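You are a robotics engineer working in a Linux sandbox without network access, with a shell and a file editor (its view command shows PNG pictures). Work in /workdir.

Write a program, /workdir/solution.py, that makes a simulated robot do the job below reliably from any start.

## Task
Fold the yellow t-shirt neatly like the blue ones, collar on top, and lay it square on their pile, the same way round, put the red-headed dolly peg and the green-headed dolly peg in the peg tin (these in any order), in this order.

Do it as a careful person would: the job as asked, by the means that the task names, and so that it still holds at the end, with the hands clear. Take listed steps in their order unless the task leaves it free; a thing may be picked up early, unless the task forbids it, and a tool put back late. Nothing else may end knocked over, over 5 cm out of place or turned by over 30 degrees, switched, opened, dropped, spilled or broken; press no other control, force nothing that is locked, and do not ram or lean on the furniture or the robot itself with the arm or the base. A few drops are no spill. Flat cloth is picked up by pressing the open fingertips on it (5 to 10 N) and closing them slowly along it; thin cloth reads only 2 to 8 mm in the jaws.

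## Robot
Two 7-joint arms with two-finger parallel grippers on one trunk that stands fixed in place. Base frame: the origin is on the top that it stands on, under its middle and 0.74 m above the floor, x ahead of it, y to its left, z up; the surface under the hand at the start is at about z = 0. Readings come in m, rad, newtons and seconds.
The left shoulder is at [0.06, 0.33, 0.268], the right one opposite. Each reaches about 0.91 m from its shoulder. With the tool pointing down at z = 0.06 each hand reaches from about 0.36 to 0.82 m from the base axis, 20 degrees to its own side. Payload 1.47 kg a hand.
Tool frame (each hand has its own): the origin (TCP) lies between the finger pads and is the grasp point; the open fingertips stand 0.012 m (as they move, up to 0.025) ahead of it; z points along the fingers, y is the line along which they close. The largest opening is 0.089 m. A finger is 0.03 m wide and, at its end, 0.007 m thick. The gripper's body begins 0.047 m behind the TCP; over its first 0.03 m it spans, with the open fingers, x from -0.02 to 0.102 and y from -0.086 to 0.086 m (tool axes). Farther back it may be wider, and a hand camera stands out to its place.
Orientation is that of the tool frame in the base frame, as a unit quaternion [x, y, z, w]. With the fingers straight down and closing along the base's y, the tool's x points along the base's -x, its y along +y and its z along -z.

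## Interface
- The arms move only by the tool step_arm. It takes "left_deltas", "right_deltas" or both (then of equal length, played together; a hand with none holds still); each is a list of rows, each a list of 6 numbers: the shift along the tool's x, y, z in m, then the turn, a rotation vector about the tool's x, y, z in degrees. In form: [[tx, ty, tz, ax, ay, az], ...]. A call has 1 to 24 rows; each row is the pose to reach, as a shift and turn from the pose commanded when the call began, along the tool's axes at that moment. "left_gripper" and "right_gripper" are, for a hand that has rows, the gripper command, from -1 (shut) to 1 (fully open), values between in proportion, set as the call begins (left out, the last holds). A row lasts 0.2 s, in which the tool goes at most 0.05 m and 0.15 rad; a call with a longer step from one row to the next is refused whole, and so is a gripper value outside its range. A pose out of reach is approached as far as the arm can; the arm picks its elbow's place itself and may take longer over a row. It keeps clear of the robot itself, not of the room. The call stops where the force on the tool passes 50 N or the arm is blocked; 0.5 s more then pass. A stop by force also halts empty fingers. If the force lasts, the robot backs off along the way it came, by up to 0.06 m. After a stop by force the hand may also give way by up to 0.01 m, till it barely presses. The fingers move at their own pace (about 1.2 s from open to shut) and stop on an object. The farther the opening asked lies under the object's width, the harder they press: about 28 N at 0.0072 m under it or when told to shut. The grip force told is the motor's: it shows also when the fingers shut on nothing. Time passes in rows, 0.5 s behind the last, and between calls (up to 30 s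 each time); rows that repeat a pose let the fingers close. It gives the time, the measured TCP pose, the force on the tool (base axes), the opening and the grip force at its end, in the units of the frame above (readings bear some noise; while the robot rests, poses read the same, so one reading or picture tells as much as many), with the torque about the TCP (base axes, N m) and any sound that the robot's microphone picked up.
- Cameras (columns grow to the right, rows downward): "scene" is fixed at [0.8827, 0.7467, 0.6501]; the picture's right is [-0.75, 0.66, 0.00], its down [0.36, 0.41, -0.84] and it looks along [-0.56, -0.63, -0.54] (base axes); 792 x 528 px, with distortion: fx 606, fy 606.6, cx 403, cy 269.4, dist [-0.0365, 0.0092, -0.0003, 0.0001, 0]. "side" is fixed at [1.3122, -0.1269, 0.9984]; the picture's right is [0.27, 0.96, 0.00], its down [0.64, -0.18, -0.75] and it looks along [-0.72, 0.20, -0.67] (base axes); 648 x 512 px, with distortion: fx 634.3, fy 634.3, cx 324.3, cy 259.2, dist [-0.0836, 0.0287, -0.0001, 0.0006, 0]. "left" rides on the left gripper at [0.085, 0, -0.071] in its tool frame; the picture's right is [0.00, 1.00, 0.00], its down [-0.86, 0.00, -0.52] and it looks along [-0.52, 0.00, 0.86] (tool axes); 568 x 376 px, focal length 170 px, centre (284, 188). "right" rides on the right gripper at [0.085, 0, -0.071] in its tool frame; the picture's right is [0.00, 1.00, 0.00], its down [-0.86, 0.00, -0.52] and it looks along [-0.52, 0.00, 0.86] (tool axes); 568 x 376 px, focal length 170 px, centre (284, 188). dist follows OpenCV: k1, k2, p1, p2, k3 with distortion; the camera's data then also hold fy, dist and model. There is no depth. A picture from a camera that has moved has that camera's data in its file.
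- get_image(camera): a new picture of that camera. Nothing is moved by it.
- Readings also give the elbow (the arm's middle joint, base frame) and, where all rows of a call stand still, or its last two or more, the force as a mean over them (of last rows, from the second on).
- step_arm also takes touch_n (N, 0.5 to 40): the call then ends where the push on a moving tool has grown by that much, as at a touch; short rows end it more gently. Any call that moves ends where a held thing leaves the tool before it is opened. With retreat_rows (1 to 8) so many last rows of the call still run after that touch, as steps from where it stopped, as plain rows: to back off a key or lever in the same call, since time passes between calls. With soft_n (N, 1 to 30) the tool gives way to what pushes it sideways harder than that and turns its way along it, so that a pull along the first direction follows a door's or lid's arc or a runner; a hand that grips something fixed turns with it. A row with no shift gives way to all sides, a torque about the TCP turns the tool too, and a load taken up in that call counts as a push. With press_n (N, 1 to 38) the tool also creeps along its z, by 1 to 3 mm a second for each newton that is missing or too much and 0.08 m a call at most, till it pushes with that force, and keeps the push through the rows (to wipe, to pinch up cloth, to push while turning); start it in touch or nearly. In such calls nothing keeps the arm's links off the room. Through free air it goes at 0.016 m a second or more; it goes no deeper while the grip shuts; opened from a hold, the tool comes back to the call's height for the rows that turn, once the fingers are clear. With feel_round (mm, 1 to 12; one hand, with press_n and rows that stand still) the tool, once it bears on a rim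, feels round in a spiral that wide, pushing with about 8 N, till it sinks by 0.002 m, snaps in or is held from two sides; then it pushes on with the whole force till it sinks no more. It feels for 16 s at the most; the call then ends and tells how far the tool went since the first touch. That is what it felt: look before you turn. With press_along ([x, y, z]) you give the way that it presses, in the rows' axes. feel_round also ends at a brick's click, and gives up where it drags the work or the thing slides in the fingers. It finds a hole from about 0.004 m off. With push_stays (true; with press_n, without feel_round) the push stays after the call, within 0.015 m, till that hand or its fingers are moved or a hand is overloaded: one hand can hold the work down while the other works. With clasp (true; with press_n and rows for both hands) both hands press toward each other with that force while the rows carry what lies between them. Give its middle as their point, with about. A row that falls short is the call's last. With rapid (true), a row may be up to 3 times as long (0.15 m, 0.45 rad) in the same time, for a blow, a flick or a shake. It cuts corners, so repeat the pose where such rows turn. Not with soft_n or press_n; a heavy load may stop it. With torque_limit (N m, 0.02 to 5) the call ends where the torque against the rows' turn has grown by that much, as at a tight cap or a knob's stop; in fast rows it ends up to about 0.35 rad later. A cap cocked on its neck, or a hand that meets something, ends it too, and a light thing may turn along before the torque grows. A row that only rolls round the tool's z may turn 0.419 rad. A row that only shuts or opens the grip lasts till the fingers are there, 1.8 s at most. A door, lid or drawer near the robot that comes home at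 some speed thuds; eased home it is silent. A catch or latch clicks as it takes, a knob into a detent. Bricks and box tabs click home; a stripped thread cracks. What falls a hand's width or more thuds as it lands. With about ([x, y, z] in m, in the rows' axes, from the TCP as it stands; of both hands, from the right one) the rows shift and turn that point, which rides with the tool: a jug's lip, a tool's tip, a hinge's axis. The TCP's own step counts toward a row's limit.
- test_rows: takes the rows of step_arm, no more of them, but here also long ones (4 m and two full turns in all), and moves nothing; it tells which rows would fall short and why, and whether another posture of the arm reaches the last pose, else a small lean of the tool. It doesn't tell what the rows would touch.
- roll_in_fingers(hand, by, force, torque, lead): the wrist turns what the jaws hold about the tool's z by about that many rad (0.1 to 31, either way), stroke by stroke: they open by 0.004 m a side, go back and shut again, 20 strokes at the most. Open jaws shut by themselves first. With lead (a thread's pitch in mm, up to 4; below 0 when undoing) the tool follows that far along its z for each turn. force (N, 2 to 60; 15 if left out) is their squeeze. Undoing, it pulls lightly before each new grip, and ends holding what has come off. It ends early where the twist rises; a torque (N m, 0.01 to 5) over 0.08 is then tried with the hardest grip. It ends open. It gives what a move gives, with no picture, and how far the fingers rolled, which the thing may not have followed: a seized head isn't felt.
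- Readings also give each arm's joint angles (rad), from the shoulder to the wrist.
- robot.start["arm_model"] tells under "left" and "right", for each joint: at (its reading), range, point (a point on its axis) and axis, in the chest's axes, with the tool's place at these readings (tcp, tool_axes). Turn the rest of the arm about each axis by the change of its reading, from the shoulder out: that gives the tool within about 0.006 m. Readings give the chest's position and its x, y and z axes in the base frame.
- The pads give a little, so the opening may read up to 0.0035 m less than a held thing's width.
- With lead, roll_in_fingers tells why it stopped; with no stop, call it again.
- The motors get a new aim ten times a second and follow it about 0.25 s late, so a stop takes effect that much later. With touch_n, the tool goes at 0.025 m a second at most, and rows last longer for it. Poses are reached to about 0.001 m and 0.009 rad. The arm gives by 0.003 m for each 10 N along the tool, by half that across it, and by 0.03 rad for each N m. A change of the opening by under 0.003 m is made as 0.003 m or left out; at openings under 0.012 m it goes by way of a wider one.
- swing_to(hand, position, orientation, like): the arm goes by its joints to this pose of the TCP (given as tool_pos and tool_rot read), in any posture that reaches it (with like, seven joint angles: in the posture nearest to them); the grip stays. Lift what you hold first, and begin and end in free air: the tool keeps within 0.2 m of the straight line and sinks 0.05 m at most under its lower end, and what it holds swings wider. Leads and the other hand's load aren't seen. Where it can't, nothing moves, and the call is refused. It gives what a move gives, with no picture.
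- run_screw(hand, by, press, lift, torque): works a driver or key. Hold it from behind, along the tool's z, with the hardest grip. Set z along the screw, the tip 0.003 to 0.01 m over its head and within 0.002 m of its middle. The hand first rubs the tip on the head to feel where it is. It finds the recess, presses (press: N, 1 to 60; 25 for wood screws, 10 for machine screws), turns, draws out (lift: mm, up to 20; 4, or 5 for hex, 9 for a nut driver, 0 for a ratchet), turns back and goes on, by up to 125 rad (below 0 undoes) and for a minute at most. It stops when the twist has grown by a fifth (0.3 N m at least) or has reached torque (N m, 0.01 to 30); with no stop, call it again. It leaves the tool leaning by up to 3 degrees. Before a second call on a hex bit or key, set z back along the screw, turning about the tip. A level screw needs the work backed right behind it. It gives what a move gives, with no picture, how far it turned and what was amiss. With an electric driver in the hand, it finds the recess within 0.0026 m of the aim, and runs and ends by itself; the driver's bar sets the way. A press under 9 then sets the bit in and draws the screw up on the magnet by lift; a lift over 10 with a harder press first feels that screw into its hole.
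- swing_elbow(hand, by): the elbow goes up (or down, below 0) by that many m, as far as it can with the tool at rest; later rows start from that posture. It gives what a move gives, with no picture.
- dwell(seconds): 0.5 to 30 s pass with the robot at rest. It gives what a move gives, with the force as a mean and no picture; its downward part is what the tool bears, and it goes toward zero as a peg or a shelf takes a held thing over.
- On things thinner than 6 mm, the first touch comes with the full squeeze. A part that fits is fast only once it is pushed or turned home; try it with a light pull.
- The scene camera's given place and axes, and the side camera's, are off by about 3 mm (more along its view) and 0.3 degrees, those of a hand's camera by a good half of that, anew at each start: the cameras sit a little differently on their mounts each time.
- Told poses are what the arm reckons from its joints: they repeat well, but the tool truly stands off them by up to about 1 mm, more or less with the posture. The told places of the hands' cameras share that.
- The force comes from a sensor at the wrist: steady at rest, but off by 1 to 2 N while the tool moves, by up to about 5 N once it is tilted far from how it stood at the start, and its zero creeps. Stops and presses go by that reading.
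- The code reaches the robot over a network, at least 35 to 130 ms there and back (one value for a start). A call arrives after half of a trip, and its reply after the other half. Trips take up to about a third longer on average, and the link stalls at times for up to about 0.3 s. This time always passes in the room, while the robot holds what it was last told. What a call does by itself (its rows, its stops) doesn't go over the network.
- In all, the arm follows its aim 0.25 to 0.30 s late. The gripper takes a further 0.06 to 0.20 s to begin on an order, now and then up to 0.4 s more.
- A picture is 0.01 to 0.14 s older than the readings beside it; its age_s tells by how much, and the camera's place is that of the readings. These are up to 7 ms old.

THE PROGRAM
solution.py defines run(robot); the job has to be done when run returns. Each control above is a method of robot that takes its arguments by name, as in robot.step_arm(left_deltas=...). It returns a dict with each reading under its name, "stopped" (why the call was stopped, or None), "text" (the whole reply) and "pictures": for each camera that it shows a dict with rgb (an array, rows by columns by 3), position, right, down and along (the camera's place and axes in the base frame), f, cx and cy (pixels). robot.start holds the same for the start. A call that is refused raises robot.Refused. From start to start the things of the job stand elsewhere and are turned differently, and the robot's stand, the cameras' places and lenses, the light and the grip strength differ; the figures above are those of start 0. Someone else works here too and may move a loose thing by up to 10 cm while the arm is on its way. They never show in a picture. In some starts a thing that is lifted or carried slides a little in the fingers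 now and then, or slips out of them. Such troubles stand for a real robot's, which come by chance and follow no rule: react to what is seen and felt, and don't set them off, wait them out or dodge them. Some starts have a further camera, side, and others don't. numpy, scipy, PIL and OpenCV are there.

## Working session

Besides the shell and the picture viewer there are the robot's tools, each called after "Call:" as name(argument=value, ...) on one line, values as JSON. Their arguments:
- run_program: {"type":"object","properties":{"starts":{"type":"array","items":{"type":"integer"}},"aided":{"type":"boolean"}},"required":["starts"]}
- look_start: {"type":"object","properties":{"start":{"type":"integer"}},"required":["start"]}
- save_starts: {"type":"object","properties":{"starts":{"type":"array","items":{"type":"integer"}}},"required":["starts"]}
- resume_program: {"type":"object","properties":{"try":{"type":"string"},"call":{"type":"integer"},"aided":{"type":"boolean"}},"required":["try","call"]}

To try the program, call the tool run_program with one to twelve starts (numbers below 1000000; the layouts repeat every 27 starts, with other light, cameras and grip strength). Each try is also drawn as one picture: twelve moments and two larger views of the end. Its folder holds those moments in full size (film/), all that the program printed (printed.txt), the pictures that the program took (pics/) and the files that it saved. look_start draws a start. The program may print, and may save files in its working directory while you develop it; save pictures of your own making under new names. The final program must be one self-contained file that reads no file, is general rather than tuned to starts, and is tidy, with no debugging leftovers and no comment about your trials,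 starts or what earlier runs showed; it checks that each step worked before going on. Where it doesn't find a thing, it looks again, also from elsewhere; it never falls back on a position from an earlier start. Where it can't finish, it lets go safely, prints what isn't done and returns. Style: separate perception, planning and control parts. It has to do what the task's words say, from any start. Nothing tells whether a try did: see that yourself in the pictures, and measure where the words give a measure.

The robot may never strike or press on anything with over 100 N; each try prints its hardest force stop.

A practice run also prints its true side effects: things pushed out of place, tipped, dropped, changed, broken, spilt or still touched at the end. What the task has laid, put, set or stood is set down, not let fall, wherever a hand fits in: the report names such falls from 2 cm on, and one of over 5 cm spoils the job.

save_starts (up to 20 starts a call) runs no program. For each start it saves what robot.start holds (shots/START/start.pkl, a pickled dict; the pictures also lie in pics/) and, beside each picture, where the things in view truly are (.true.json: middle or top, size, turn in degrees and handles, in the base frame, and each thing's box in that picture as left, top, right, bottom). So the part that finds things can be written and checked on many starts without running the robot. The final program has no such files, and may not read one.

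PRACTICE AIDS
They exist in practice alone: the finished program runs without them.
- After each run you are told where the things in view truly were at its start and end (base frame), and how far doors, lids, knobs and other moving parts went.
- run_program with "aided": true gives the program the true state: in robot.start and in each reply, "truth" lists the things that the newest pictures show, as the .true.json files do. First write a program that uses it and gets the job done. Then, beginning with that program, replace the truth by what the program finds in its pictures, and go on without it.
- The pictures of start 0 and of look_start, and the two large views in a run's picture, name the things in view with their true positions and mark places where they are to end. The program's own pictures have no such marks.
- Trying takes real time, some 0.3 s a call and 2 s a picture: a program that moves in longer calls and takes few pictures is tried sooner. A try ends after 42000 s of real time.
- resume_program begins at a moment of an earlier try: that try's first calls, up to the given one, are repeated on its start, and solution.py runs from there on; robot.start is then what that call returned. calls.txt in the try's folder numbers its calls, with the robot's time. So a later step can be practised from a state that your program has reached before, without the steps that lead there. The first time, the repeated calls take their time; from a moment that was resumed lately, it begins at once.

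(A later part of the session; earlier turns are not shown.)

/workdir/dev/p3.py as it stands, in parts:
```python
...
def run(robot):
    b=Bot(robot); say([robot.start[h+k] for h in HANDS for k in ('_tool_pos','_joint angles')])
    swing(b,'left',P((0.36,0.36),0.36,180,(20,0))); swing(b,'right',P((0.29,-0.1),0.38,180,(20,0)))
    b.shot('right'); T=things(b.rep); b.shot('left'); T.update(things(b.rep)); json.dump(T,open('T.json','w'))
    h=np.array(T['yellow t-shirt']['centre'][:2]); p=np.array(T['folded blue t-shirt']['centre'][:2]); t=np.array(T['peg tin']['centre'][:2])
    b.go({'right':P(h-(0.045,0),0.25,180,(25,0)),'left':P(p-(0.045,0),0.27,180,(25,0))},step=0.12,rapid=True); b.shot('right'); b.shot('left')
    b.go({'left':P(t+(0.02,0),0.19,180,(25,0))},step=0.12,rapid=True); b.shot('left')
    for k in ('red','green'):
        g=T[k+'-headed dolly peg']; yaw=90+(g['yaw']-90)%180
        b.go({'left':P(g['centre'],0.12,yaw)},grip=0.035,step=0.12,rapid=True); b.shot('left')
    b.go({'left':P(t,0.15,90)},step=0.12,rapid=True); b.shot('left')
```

```bash
cd /workdir && for n in 112 114 118 115; do echo "=== $n"; sed -n '/MODE/,$p' runs/034_start$n/log.txt | grep -E "MODE|PROLOGUE|plan_peg_draw|draw_peg|truth|PRINT|force on the tool p|find_peg" | sed -E 's/ q\[.*r:\[[^]]*\] F\[[^]]*\] w[0-9.]+ q\[[^]]*\]//; s/-headed dolly peg//; s/cpu.*//' | cut -c1-170; done
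```

```text
=== 112
MODE tin red (0.519 0.193 a90 L0.090 W0.016) [-0.027 -0.   ]
       find_peg red (0.546 0.221 a79 L0.090 W0.016) 
       find_peg red (0.547 0.224 a78 L0.090 W0.016) 
     truth red {'centre': [0.519, 0.19, 0.083], 'yaw': 90.0, 'tilt': 0}
     truth red {'centre': [0.519, 0.191, 0.016], 'yaw': 90.0, 'tilt': 0}
       find_peg red (0.517 0.191 a89 L0.090 W0.016) 
[60s t=36.4 c26] draw_peg l:[0.524 0.191 0.135] F[ 0.2  0.3 -0.3] w27.6 
[65s t=40.8 c27] draw_peg l:[0.524 0.191 0.049] F[-0.1  0.1  1.5] w27.6 stopped in row 3 (left hand): the force on the tool changed by as much as was asked; the c
[69s t=41.9 c28] draw_peg/stay l:[0.524 0.191 0.049] F[-0.6  0.3  3. ] w27.6 
[73s t=43.7 c29] draw_peg l:[0.498 0.191 0.049] F[ 1.6 -0.3  2.3] w27.6 
[76s t=45.5 c30] draw_peg/release l:[0.497 0.191 0.137] F[ 0.2 -0.1  0.2] w27.6 
PROLOGUE DONE
     truth red {'centre': [0.499, 0.19, 0.016], 'yaw': 90.0, 'tilt': 0}
     truth peg tin {'centre': [0.438, 0.193, 0.031], 'yaw': 90.0, 'tilt': 0}
       find_peg red (0.497 0.191 a90 L0.090 W0.016) 
       find_peg green (0.603 0.113 a14 L0.090 W0.016) 
   plan_peg_draw room -0.011 ('(0.505 0.191 a180 L0.000 W0.000)', array([0.035, 0.   ]))
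[83s t=49.4 c34] do_pegs/stow_peg/draw_peg l:[0.505 0.191 0.135] F[ 0.  -0.3  0. ] w28.1 
[89s t=53.7 c35] do_pegs/stow_peg/draw_peg l:[0.505 0.191 0.049] F[-0.2  0.4  1.4] w28.1 stopped in row 3 (left hand): the force on the tool changed by as much as was ask
[93s t=55.0 c36] do_pegs/stow_peg/draw_peg/stay l:[0.505 0.191 0.049] F[-0.6  0.5  2.9] w28.1 
[97s t=57.2 c37] do_pegs/stow_peg/draw_peg l:[0.54  0.192 0.049] F[-0.6  0.3  1.7] w28.1 
[100s t=59.7 c38] do_pegs/stow_peg/draw_peg/release l:[0.541 0.192 0.138] F[-0.2 -0.4  0.2] w28.1 
     truth red {'centre': [0.526, 0.189, 0.016], 'yaw': 90.0, 'tilt': 0}
       find_peg red (0.525 0.189 a89 L0.090 W0.016) 
       find_peg green (0.603 0.112 a13 L0.090 W0.016) 
   plan_peg_draw room 0.049 None
       find_peg green (0.606 0.111 a14 L0.090 W0.016) 
     truth red {'centre': [0.526, 0.19, 0.016], 'yaw': 90.0, 'tilt': 0}
     truth green {'centre': [0.441, 0.194, 0.074], 'yaw': -90.0, 'tilt': 90}
     truth green {'centre': [0.45, 0.196, 0.02], 'yaw': -90.0, 'tilt': 90}
       find_peg red (0.525 0.190 a90 L0.090 W0.016) 
       find_peg green None 
   plan_peg_draw room 0.017 None
       find_peg red (0.524 0.192 a90 L0.090 W0.016) 
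     truth red {'centre': [0.429, 0.191, 0.08], 'yaw': 90.0, 'tilt': 2}
[191s t=105.6 c65] do_pegs/stow_peg/set_peg_down l:[0.421 0.195 0.045] F[-0.1 -0.3 -0.3] w15.9 stopped in row 4 (left hand): the force on the tool passed its limit at 50 
     truth red {'centre': [0.418, 0.193, 0.02], 'yaw': 90.0, 'tilt': 0}
     truth green {'centre': [0.449, 0.196, 0.02], 'yaw': -90.0, 'tilt': 90}
     truth peg tin {'centre': [0.433, 0.193, 0.031], 'yaw': 90.0, 'tilt': 0}
PRINT Done: the yellow shirt lies folded on the pile, and both pegs are in the tin.
=== 114
MODE pile green (0.404 0.302 a3 L0.090 W0.016) [0.   0.04]
       find_peg green (0.497 0.244 a179 L0.090 W0.016) 
       find_peg green (0.493 0.246 a179 L0.090 W0.016) 
     truth green {'centre': [0.406, 0.302, 0.081], 'yaw': -178.0, 'tilt': 1}
     truth red {'centre': [0.4, 0.262, 0.016], 'yaw': 43.0, 'tilt': 0}
     truth green {'centre': [0.406, 0.302, 0.016], 'yaw': -169.0, 'tilt': 0}
       find_peg green (0.407 0.299 a-168 L0.090 W0.016) 
[60s t=34.0 c26] draw_peg l:[0.406 0.292 0.134] F[0.7 0.1 0.5] w27.6 
[65s t=38.4 c27] draw_peg l:[0.408 0.292 0.049] F[0.2 0.1 1.2] w27.6 stopped in row 3 (left hand): the force on the tool changed by as much as was asked; the c
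[69s t=39.6 c28] draw_peg/stay l:[0.408 0.292 0.049] F[0.  0.  2.8] w27.6 
[74s t=41.9 c29] draw_peg l:[0.408 0.332 0.05 ] F[ 0.4 -1.1  2.5] w27.6 
[77s t=43.7 c30] draw_peg/release l:[0.407 0.332 0.139] F[0.6 0.3 0.3] w27.6 
PROLOGUE DONE
     truth green {'centre': [0.405, 0.344, 0.008], 'yaw': -179.0, 'tilt': 90}
       find_peg red (0.402 0.262 a42 L0.090 W0.016) 
       find_peg green (0.406 0.340 a-180 L0.090 W0.016) 
   plan_peg_draw room 0.034 None
       find_peg red (0.404 0.260 a42 L0.090 W0.016) 
     truth red {'centre': [0.3, 0.251, 0.082], 'yaw': 90.0, 'tilt': 0}
     truth red {'centre': [0.311, 0.254, 0.02], 'yaw': 90.0, 'tilt': 0}
     truth peg tin {'centre': [0.295, 0.255, 0.031], 'yaw': 90.0, 'tilt': 0}
       find_peg red None 
       find_peg green (0.407 0.341 a-180 L0.090 W0.016) 
   plan_peg_draw room -0.021 ('(0.407 0.333 a-90 L0.000 W0.000)', array([-0.   , -0.035]))
[134s t=71.1 c48] do_pegs/stow_peg/draw_peg l:[0.406 0.334 0.134] F[ 0.7  0.3 -0.2] w27.9 
[140s t=75.8 c49] do_pegs/stow_peg/draw_peg l:[0.407 0.332 0.042] F[-0.2  0.3  1.3] w27.9 stopped in row 3 (left hand): the force on the tool changed by as much as was as
[142s t=77.0 c50] do_pegs/stow_peg/draw_peg/stay l:[0.407 0.333 0.041] F[-0.4  0.4  2.9] w27.9 
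[146s t=79.2 c51] do_pegs/stow_peg/draw_peg l:[0.407 0.297 0.04 ] F[0.6 0.1 0.3] w27.9 
[148s t=81.1 c52] do_pegs/stow_peg/draw_peg/release l:[0.407 0.298 0.13 ] F[0.3 0.  0.2] w27.9 
     truth green {'centre': [0.408, 0.336, 0.008], 'yaw': -179.0, 'tilt': 90}
       find_peg red None 
       find_peg green (0.409 0.332 a-180 L0.090 W0.016) 
   plan_peg_draw room -0.012 ('(0.410 0.324 a-90 L0.000 W0.000)', array([-0.   , -0.035]))
[157s t=85.8 c56] do_pegs/stow_peg/draw_peg l:[0.41  0.325 0.135] F[ 0.2 -0.1  0. ] w27.6 
[163s t=90.5 c57] do_pegs/stow_peg/draw_peg l:[0.409 0.324 0.042] F[0.  0.6 0.9] w27.9 stopped in row 3 (left hand): the force on the tool changed by as much as was asked
[166s t=91.8 c58] do_pegs/stow_peg/draw_peg/stay l:[0.41  0.324 0.041] F[-0.7  0.3  2.2] w27.9 
[170s t=93.9 c59] do_pegs/stow_peg/draw_peg l:[0.41  0.288 0.039] F[0.7 0.1 0. ] w27.6 
[172s t=95.7 c60] do_pegs/stow_peg/draw_peg/release l:[0.409 0.288 0.128] F[ 0.4  0.  -0.1] w27.6 
     truth red {'centre': [0.31, 0.252, 0.02], 'yaw': 90.0, 'tilt': 0}
     truth green {'centre': [0.41, 0.332, 0.008], 'yaw': 179.0, 'tilt': 90}
     truth peg tin {'centre': [0.295, 0.254, 0.031], 'yaw': 90.0, 'tilt': 0}
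       find_peg red None 
       find_peg green (0.412 0.329 a179 L0.090 W0.016) 
   plan_peg_draw room -0.009 ('(0.412 0.321 a-91 L0.000 W0.000)', array([-0.   , -0.035]))
[181s t=100.2 c64] do_pegs/stow_peg/draw_peg l:[0.412 0.321 0.134] F[0.3 0.1 0.2] w27.6 
[187s t=104.9 c65] do_pegs/stow_peg/draw_peg l:[0.412 0.321 0.042] F[-0.1 -0.5  1.1] w27.9 stopped in row 3 (left hand): the force on the tool changed by as much as was a
[189s t=106.2 c66] do_pegs/stow_peg/draw_peg/stay l:[0.412 0.321 0.042] F[-0.5 -0.4  2.5] w27.9 
[193s t=108.2 c67] do_pegs/stow_peg/draw_peg l:[0.412 0.286 0.039] F[ 0.2 -0.1  0.2] w27.6 
[195s t=110.0 c68] do_pegs/stow_peg/draw_peg/release l:[0.412 0.286 0.128] F[ 0.2  0.2 -0.3] w27.6 
     truth red {'centre': [0.31, 0.25, 0.02], 'yaw': 89.0, 'tilt': 0}
     truth green {'centre': [0.411, 0.328, 0.008], 'yaw': 179.0, 'tilt': 90}
     truth peg tin {'centre': [0.294, 0.252, 0.031], 'yaw': 89.0, 'tilt': 0}
       find_peg red None 
       find_peg green (0.412 0.325 a179 L0.090 W0.016) 
       find_peg green (0.414 0.327 a179 L0.090 W0.016) 
     truth green {'centre': [0.291, 0.254, 0.074], 'yaw': 88.0, 'tilt': 90}
     truth red {'centre': [0.311, 0.25, 0.02], 'yaw': 88.0, 'tilt': 0}
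     truth green {'centre': [0.282, 0.259, 0.02], 'yaw': 88.0, 'tilt': 90}
PRINT Done: the yellow shirt lies folded on the pile, and both pegs are in the tin.
=== 118
MODE pile green (0.452 0.350 a-1 L0.090 W0.016) [0.   0.04]
       find_peg green (0.561 0.271 a126 L0.090 W0.016) 
       find_peg green (0.557 0.275 a127 L0.090 W0.016) 
     truth green {'centre': [0.455, 0.35, 0.082], 'yaw': 178.0, 'tilt': 3}
     truth green {'centre': [0.453, 0.349, 0.016], 'yaw': 178.0, 'tilt': 0}
       find_peg green (0.454 0.346 a179 L0.090 W0.016) 
[65s t=38.2 c26] draw_peg l:[0.454 0.338 0.135] F[ 0.3 -0.2  0.1] w28.0 
[70s t=42.6 c27] draw_peg l:[0.453 0.339 0.049] F[0.  0.  1.4] w27.6 stopped in row 3 (left hand): the force on the tool changed by as much as was asked; the c
[73s t=43.8 c28] draw_peg/stay l:[0.453 0.339 0.049] F[-0.3 -0.1  3.2] w27.6 
[79s t=46.1 c29] draw_peg l:[0.454 0.379 0.049] F[ 0.5 -1.6  2.6] w28.0 
[82s t=47.9 c30] draw_peg/release l:[0.453 0.379 0.139] F[ 0.4 -0.2  0.1] w28.0 
PROLOGUE DONE
     truth green {'centre': [0.456, 0.388, 0.008], 'yaw': -177.0, 'tilt': 90}
       find_peg red (0.429 0.245 a-97 L0.090 W0.016) 
       find_peg green (0.454 0.383 a-176 L0.090 W0.016) 
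   plan_peg_draw room 0.014 None
       find_peg red (0.426 0.248 a-97 L0.090 W0.016) 
     truth red {'centre': [0.348, 0.303, 0.082], 'yaw': -91.0, 'tilt': 1}
     truth red {'centre': [0.359, 0.3, 0.02], 'yaw': -91.0, 'tilt': 0}
     truth peg tin {'centre': [0.344, 0.305, 0.031], 'yaw': 90.0, 'tilt': 0}
       find_peg red (0.359 0.295 a-90 L0.090 W0.016) 
       find_peg green (0.454 0.383 a-176 L0.090 W0.016) 
   plan_peg_draw room -0.018 ('(0.455 0.375 a-86 L0.000 W0.000)', array([-0.   , -0.035]))
[135s t=74.2 c48] do_pegs/stow_peg/draw_peg l:[0.455 0.375 0.134] F[ 0.3 -0.1  0.2] w28.0 
[141s t=79.0 c49] do_pegs/stow_peg/draw_peg l:[0.455 0.374 0.041] F[ 0.2 -0.2  0.8] w28.0 stopped in row 3 (left hand): the force on the tool changed by as much as was as
[143s t=80.2 c50] do_pegs/stow_peg/draw_peg/stay l:[0.455 0.375 0.041] F[-0.3 -0.1  4.6] w28.0 
[148s t=82.4 c51] do_pegs/stow_peg/draw_peg l:[0.455 0.339 0.037] F[ 0.5 -0.2 -0.1] w28.0 
[150s t=84.3 c52] do_pegs/stow_peg/draw_peg/release l:[0.454 0.34  0.127] F[ 0.5 -0.3 -0.4] w28.0 
     truth red {'centre': [0.358, 0.298, 0.02], 'yaw': -91.0, 'tilt': 0}
     truth green {'centre': [0.457, 0.383, 0.008], 'yaw': -180.0, 'tilt': 90}
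     truth peg tin {'centre': [0.344, 0.303, 0.031], 'yaw': 89.0, 'tilt': 0}
       find_peg red (0.358 0.292 a-91 L0.090 W0.016) 
       find_peg green (0.456 0.378 a-180 L0.090 W0.016) 
   plan_peg_draw room -0.012 ('(0.456 0.370 a-90 L0.000 W0.000)', array([-0.   , -0.035]))
[159s t=89.0 c56] do_pegs/stow_peg/draw_peg l:[0.457 0.37  0.134] F[0.1 0.  0. ] w27.6 
[165s t=93.8 c57] do_pegs/stow_peg/draw_peg l:[0.456 0.37  0.041] F[0.1 0.1 0.8] w27.6 stopped in row 3 (left hand): the force on the tool changed by as much as was asked
[167s t=95.0 c58] do_pegs/stow_peg/draw_peg/stay l:[0.456 0.37  0.041] F[-0.3  0.2  2.6] w28.0 
[170s t=97.0 c59] do_pegs/stow_peg/draw_peg l:[0.456 0.335 0.038] F[ 0.2  0.4 -0.2] w27.6 
[172s t=98.9 c60] do_pegs/stow_peg/draw_peg/release l:[0.456 0.335 0.128] F[ 0.5 -0.2  0.3] w27.6 
     truth red {'centre': [0.358, 0.296, 0.02], 'yaw': -92.0, 'tilt': 0}
     truth green {'centre': [0.459, 0.378, 0.008], 'yaw': 178.0, 'tilt': 90}
     truth peg tin {'centre': [0.343, 0.301, 0.031], 'yaw': 88.0, 'tilt': 0}
       find_peg red (0.358 0.290 a-92 L0.090 W0.016) 
       find_peg green (0.458 0.373 a178 L0.090 W0.016) 
   plan_peg_draw room -0.007 ('(0.457 0.365 a-92 L0.000 W0.000)', array([-0.  , -0.02]))
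[182s t=103.6 c64] do_pegs/stow_peg/draw_peg l:[0.458 0.366 0.136] F[0.1 0.1 0. ] w28.0 
[188s t=108.4 c65] do_pegs/stow_peg/draw_peg l:[0.458 0.364 0.041] F[-0.2 -0.3  0.8] w28.0 stopped in row 3 (left hand): the force on the tool changed by as much as was a
[191s t=109.6 c66] do_pegs/stow_peg/draw_peg/stay l:[0.458 0.364 0.041] F[-0.3 -0.4  2.6] w28.0 
[194s t=111.2 c67] do_pegs/stow_peg/draw_peg l:[0.458 0.344 0.04 ] F[0.3 0.  0.3] w28.0 
[196s t=113.0 c68] do_pegs/stow_peg/draw_peg/release l:[0.457 0.344 0.131] F[ 0.3 -0.1 -0.2] w28.0 
     truth red {'centre': [0.357, 0.293, 0.02], 'yaw': -93.0, 'tilt': 0}
     truth green {'centre': [0.46, 0.373, 0.008], 'yaw': 178.0, 'tilt': 90}
     truth peg tin {'centre': [0.343, 0.299, 0.031], 'yaw': 88.0, 'tilt': 0}
       find_peg red (0.357 0.288 a-93 L0.090 W0.016) 
       find_peg green (0.459 0.368 a178 L0.090 W0.016) 
       find_peg green (0.462 0.369 a178 L0.090 W0.016) 
     truth red {'centre': [0.357, 0.291, 0.02], 'yaw': -94.0, 'tilt': 0}
     truth green {'centre': [0.335, 0.297, 0.075], 'yaw': 88.0, 'tilt': 88}
     truth peg tin {'centre': [0.342, 0.297, 0.031], 'yaw': 87.0, 'tilt': 0}
     truth red {'centre': [0.355, 0.291, 0.02], 'yaw': -94.0, 'tilt': 0}
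     truth green {'centre': [0.327, 0.303, 0.02], 'yaw': 89.0, 'tilt': 90}
     truth peg tin {'centre': [0.341, 0.297, 0.031], 'yaw': 87.0, 'tilt': 0}
PRINT Done: the yellow shirt lies folded on the pile, and both pegs are in the tin.
=== 115
MODE peg red (0.601 0.121 a91 L0.090 W0.016) [0.02699776 0.00034764]
       find_peg red (0.536 0.159 a116 L0.090 W0.016) 
       find_peg red (0.534 0.161 a115 L0.090 W0.016) 
     truth red {'centre': [0.602, 0.121, 0.083], 'yaw': 92.0, 'tilt': 0}
     truth red {'centre': [0.602, 0.121, 0.014], 'yaw': 91.0, 'tilt': 8}
       find_peg red (0.604 0.118 a90 L0.090 W0.016) 
[60s t=38.5 c26] draw_peg l:[0.597 0.118 0.135] F[ 0.2  0.3 -0.2] w27.9 
[65s t=42.9 c27] draw_peg l:[0.595 0.118 0.048] F[-0.3  0.4  0.9] w28.6 stopped in row 3 (left hand): the force on the tool changed by as much as was asked; the c
[68s t=44.2 c28] draw_peg/stay l:[0.595 0.117 0.048] F[-1.2  0.8  4.3] w28.6 
[71s t=46.0 c29] draw_peg l:[0.622 0.118 0.048] F[-1.2  0.3  2.9] w28.6 
[75s t=48.6 c30] draw_peg/release l:[0.622 0.12  0.137] F[0.1 0.4 0. ] w28.6 
PROLOGUE DONE
     truth red {'centre': [0.621, 0.113, 0.013], 'yaw': 92.0, 'tilt': 7}
       find_peg red None 
       find_peg green None 
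       find_peg red None 
       find_peg green None 
       find_peg red None 
       find_peg green None 
       find_peg red (0.626 0.111 a93 L0.090 W0.016) 
       find_peg green None 
   plan_peg_draw room 0.110 None
       find_peg red (0.624 0.113 a95 L0.090 W0.016) 
PRINT A try with the red peg failed: the fingers met something on the way down
       find_peg red None 
       find_peg green None 
       find_peg red None 
       find_peg green None 
       find_peg red None 
       find_peg green None 
       find_peg red (0.626 0.113 a93 L0.090 W0.016) 
       find_peg green None 
       find_peg red None 
       find_peg green None 
PRINT A try with the green peg failed: the green peg cannot be found
       find_peg red (0.625 0.111 a92 L0.090 W0.016) 
       find_peg green None 
   plan_peg_draw room 0.109 None
       find_peg red (0.624 0.113 a95 L0.090 W0.016) 
PRINT A try with the red peg failed: the fingers met something on the way down
     truth green {'centre': [0.647, 0.121, 0.014], 'yaw': 92.0, 'tilt': 8}
       find_peg red (0.622 0.111 a87 L0.090 W0.016) 
       find_peg green (0.647 0.120 a93 L0.090 W0.016) 
   plan_peg_draw room -0.005 ('(0.655 0.121 a-177 L0.000 W0.000)', array([0.  , 0.07]))
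[155s t=96.1 c68] do_pegs/stow_peg/draw_peg l:[0.654 0.12  0.135] F[ 0.1  0.1 -0.2] w27.5 
[161s t=100.4 c69] do_pegs/stow_peg/draw_peg l:[0.655 0.12  0.05 ] F[ 0.2  0.2 -0.1] w27.5 stopped in row 3 (left hand): the force on the tool changed by as much as was a
[163s t=101.6 c70] do_pegs/stow_peg/draw_peg/stay l:[0.655 0.121 0.05 ] F[-0.8  1.   2.7] w27.9 
[171s t=105.2 c71] do_pegs/stow_peg/draw_peg l:[0.655 0.191 0.05 ] F[ 0.5 -1.2  2.8] w27.9 
[175s t=107.9 c72] do_pegs/stow_peg/draw_peg/release l:[0.655 0.191 0.138] F[ 0.2  0.3 -0.2] w27.5 
     truth red {'centre': [0.621, 0.115, 0.013], 'yaw': 92.0, 'tilt': 7}
     truth green {'centre': [0.648, 0.17, 0.016], 'yaw': 93.0, 'tilt': 0}
     truth peg tin {'centre': [0.442, 0.206, 0.031], 'yaw': 91.0, 'tilt': 0}
       find_peg red (0.622 0.113 a90 L0.090 W0.016) 
       find_peg green (0.648 0.169 a94 L0.090 W0.016) 
   plan_peg_draw room -0.005 ('(0.614 0.113 a180 L0.000 W0.000)', array([-0.  , -0.02]))
[186s t=113.9 c76] do_pegs/stow_peg/draw_peg l:[0.613 0.114 0.135] F[ 0.5  0.1 -0.1] w27.5 
[192s t=118.3 c77] do_pegs/stow_peg/draw_peg l:[0.614 0.113 0.049] F[-0.4 -0.1  1.3] w27.5 stopped in row 3 (left hand): the force on the tool changed by as much as was a
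[195s t=119.5 c78] do_pegs/stow_peg/draw_peg/stay l:[0.614 0.113 0.049] F[ 0.1 -0.1  2.4] w27.5 
[198s t=121.2 c79] do_pegs/stow_peg/draw_peg l:[0.613 0.093 0.047] F[0.6 0.4 0.7] w27.5 
[202s t=123.8 c80] do_pegs/stow_peg/draw_peg/release l:[0.614 0.092 0.137] F[ 0.1  0.  -0.1] w27.5 
     truth red {'centre': [0.622, 0.114, 0.013], 'yaw': 92.0, 'tilt': 7}
       find_peg red (0.623 0.113 a90 L0.090 W0.016) 
       find_peg green (0.648 0.168 a95 L0.090 W0.016) 
   plan_peg_draw room -0.005 ('(0.656 0.169 a-175 L0.000 W0.000)', array([0.   , 0.035]))
[212s t=129.0 c84] do_pegs/stow_peg/draw_peg l:[0.656 0.169 0.134] F[0.2 0.2 0. ] w27.5 
[218s t=133.5 c85] do_pegs/stow_peg/draw_peg l:[0.656 0.168 0.048] F[0.3 0.1 1. ] w27.5 stopped in row 3 (left hand): the force on the tool changed by as much as was aske
[221s t=134.7 c86] do_pegs/stow_peg/draw_peg/stay l:[0.656 0.168 0.048] F[0.4 0.1 2.6] w27.5 
[227s t=136.9 c87] do_pegs/stow_peg/draw_peg l:[0.656 0.203 0.048] F[ 0.3 -1.   2.5] w27.5 
[232s t=138.8 c88] do_pegs/stow_peg/draw_peg/release l:[0.656 0.203 0.137] F[ 0.2  0.1 -0.2] w27.5 
     truth green {'centre': [0.648, 0.199, 0.016], 'yaw': 93.0, 'tilt': 0}
       find_peg red (0.623 0.112 a91 L0.090 W0.016) 
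       find_peg green (0.648 0.198 a94 L0.090 W0.016) 
       find_peg red (0.620 0.114 a92 L0.090 W0.016) 
     truth red {'centre': [0.451, 0.203, 0.088], 'yaw': 90.0, 'tilt': 7}
     truth red {'centre': [0.462, 0.193, 0.02], 'yaw': 91.0, 'tilt': 0}
     truth peg tin {'centre': [0.445, 0.205, 0.031], 'yaw': 92.0, 'tilt': 0}
       find_peg red (0.460 0.189 a87 L0.090 W0.016) 
       find_peg green (0.648 0.197 a95 L0.090 W0.016) 
       find_peg green (0.647 0.201 a93 L0.090 W0.016) 
     truth green {'centre': [0.441, 0.199, 0.082], 'yaw': 93.0, 'tilt': 0}
     truth red {'centre': [0.465, 0.193, 0.02], 'yaw': 89.0, 'tilt': 0}
     truth green {'centre': [0.432, 0.202, 0.02], 'yaw': 92.0, 'tilt': 0}
PRINT Done: the yellow shirt lies folded on the pile, and both pegs are in the tin.
```

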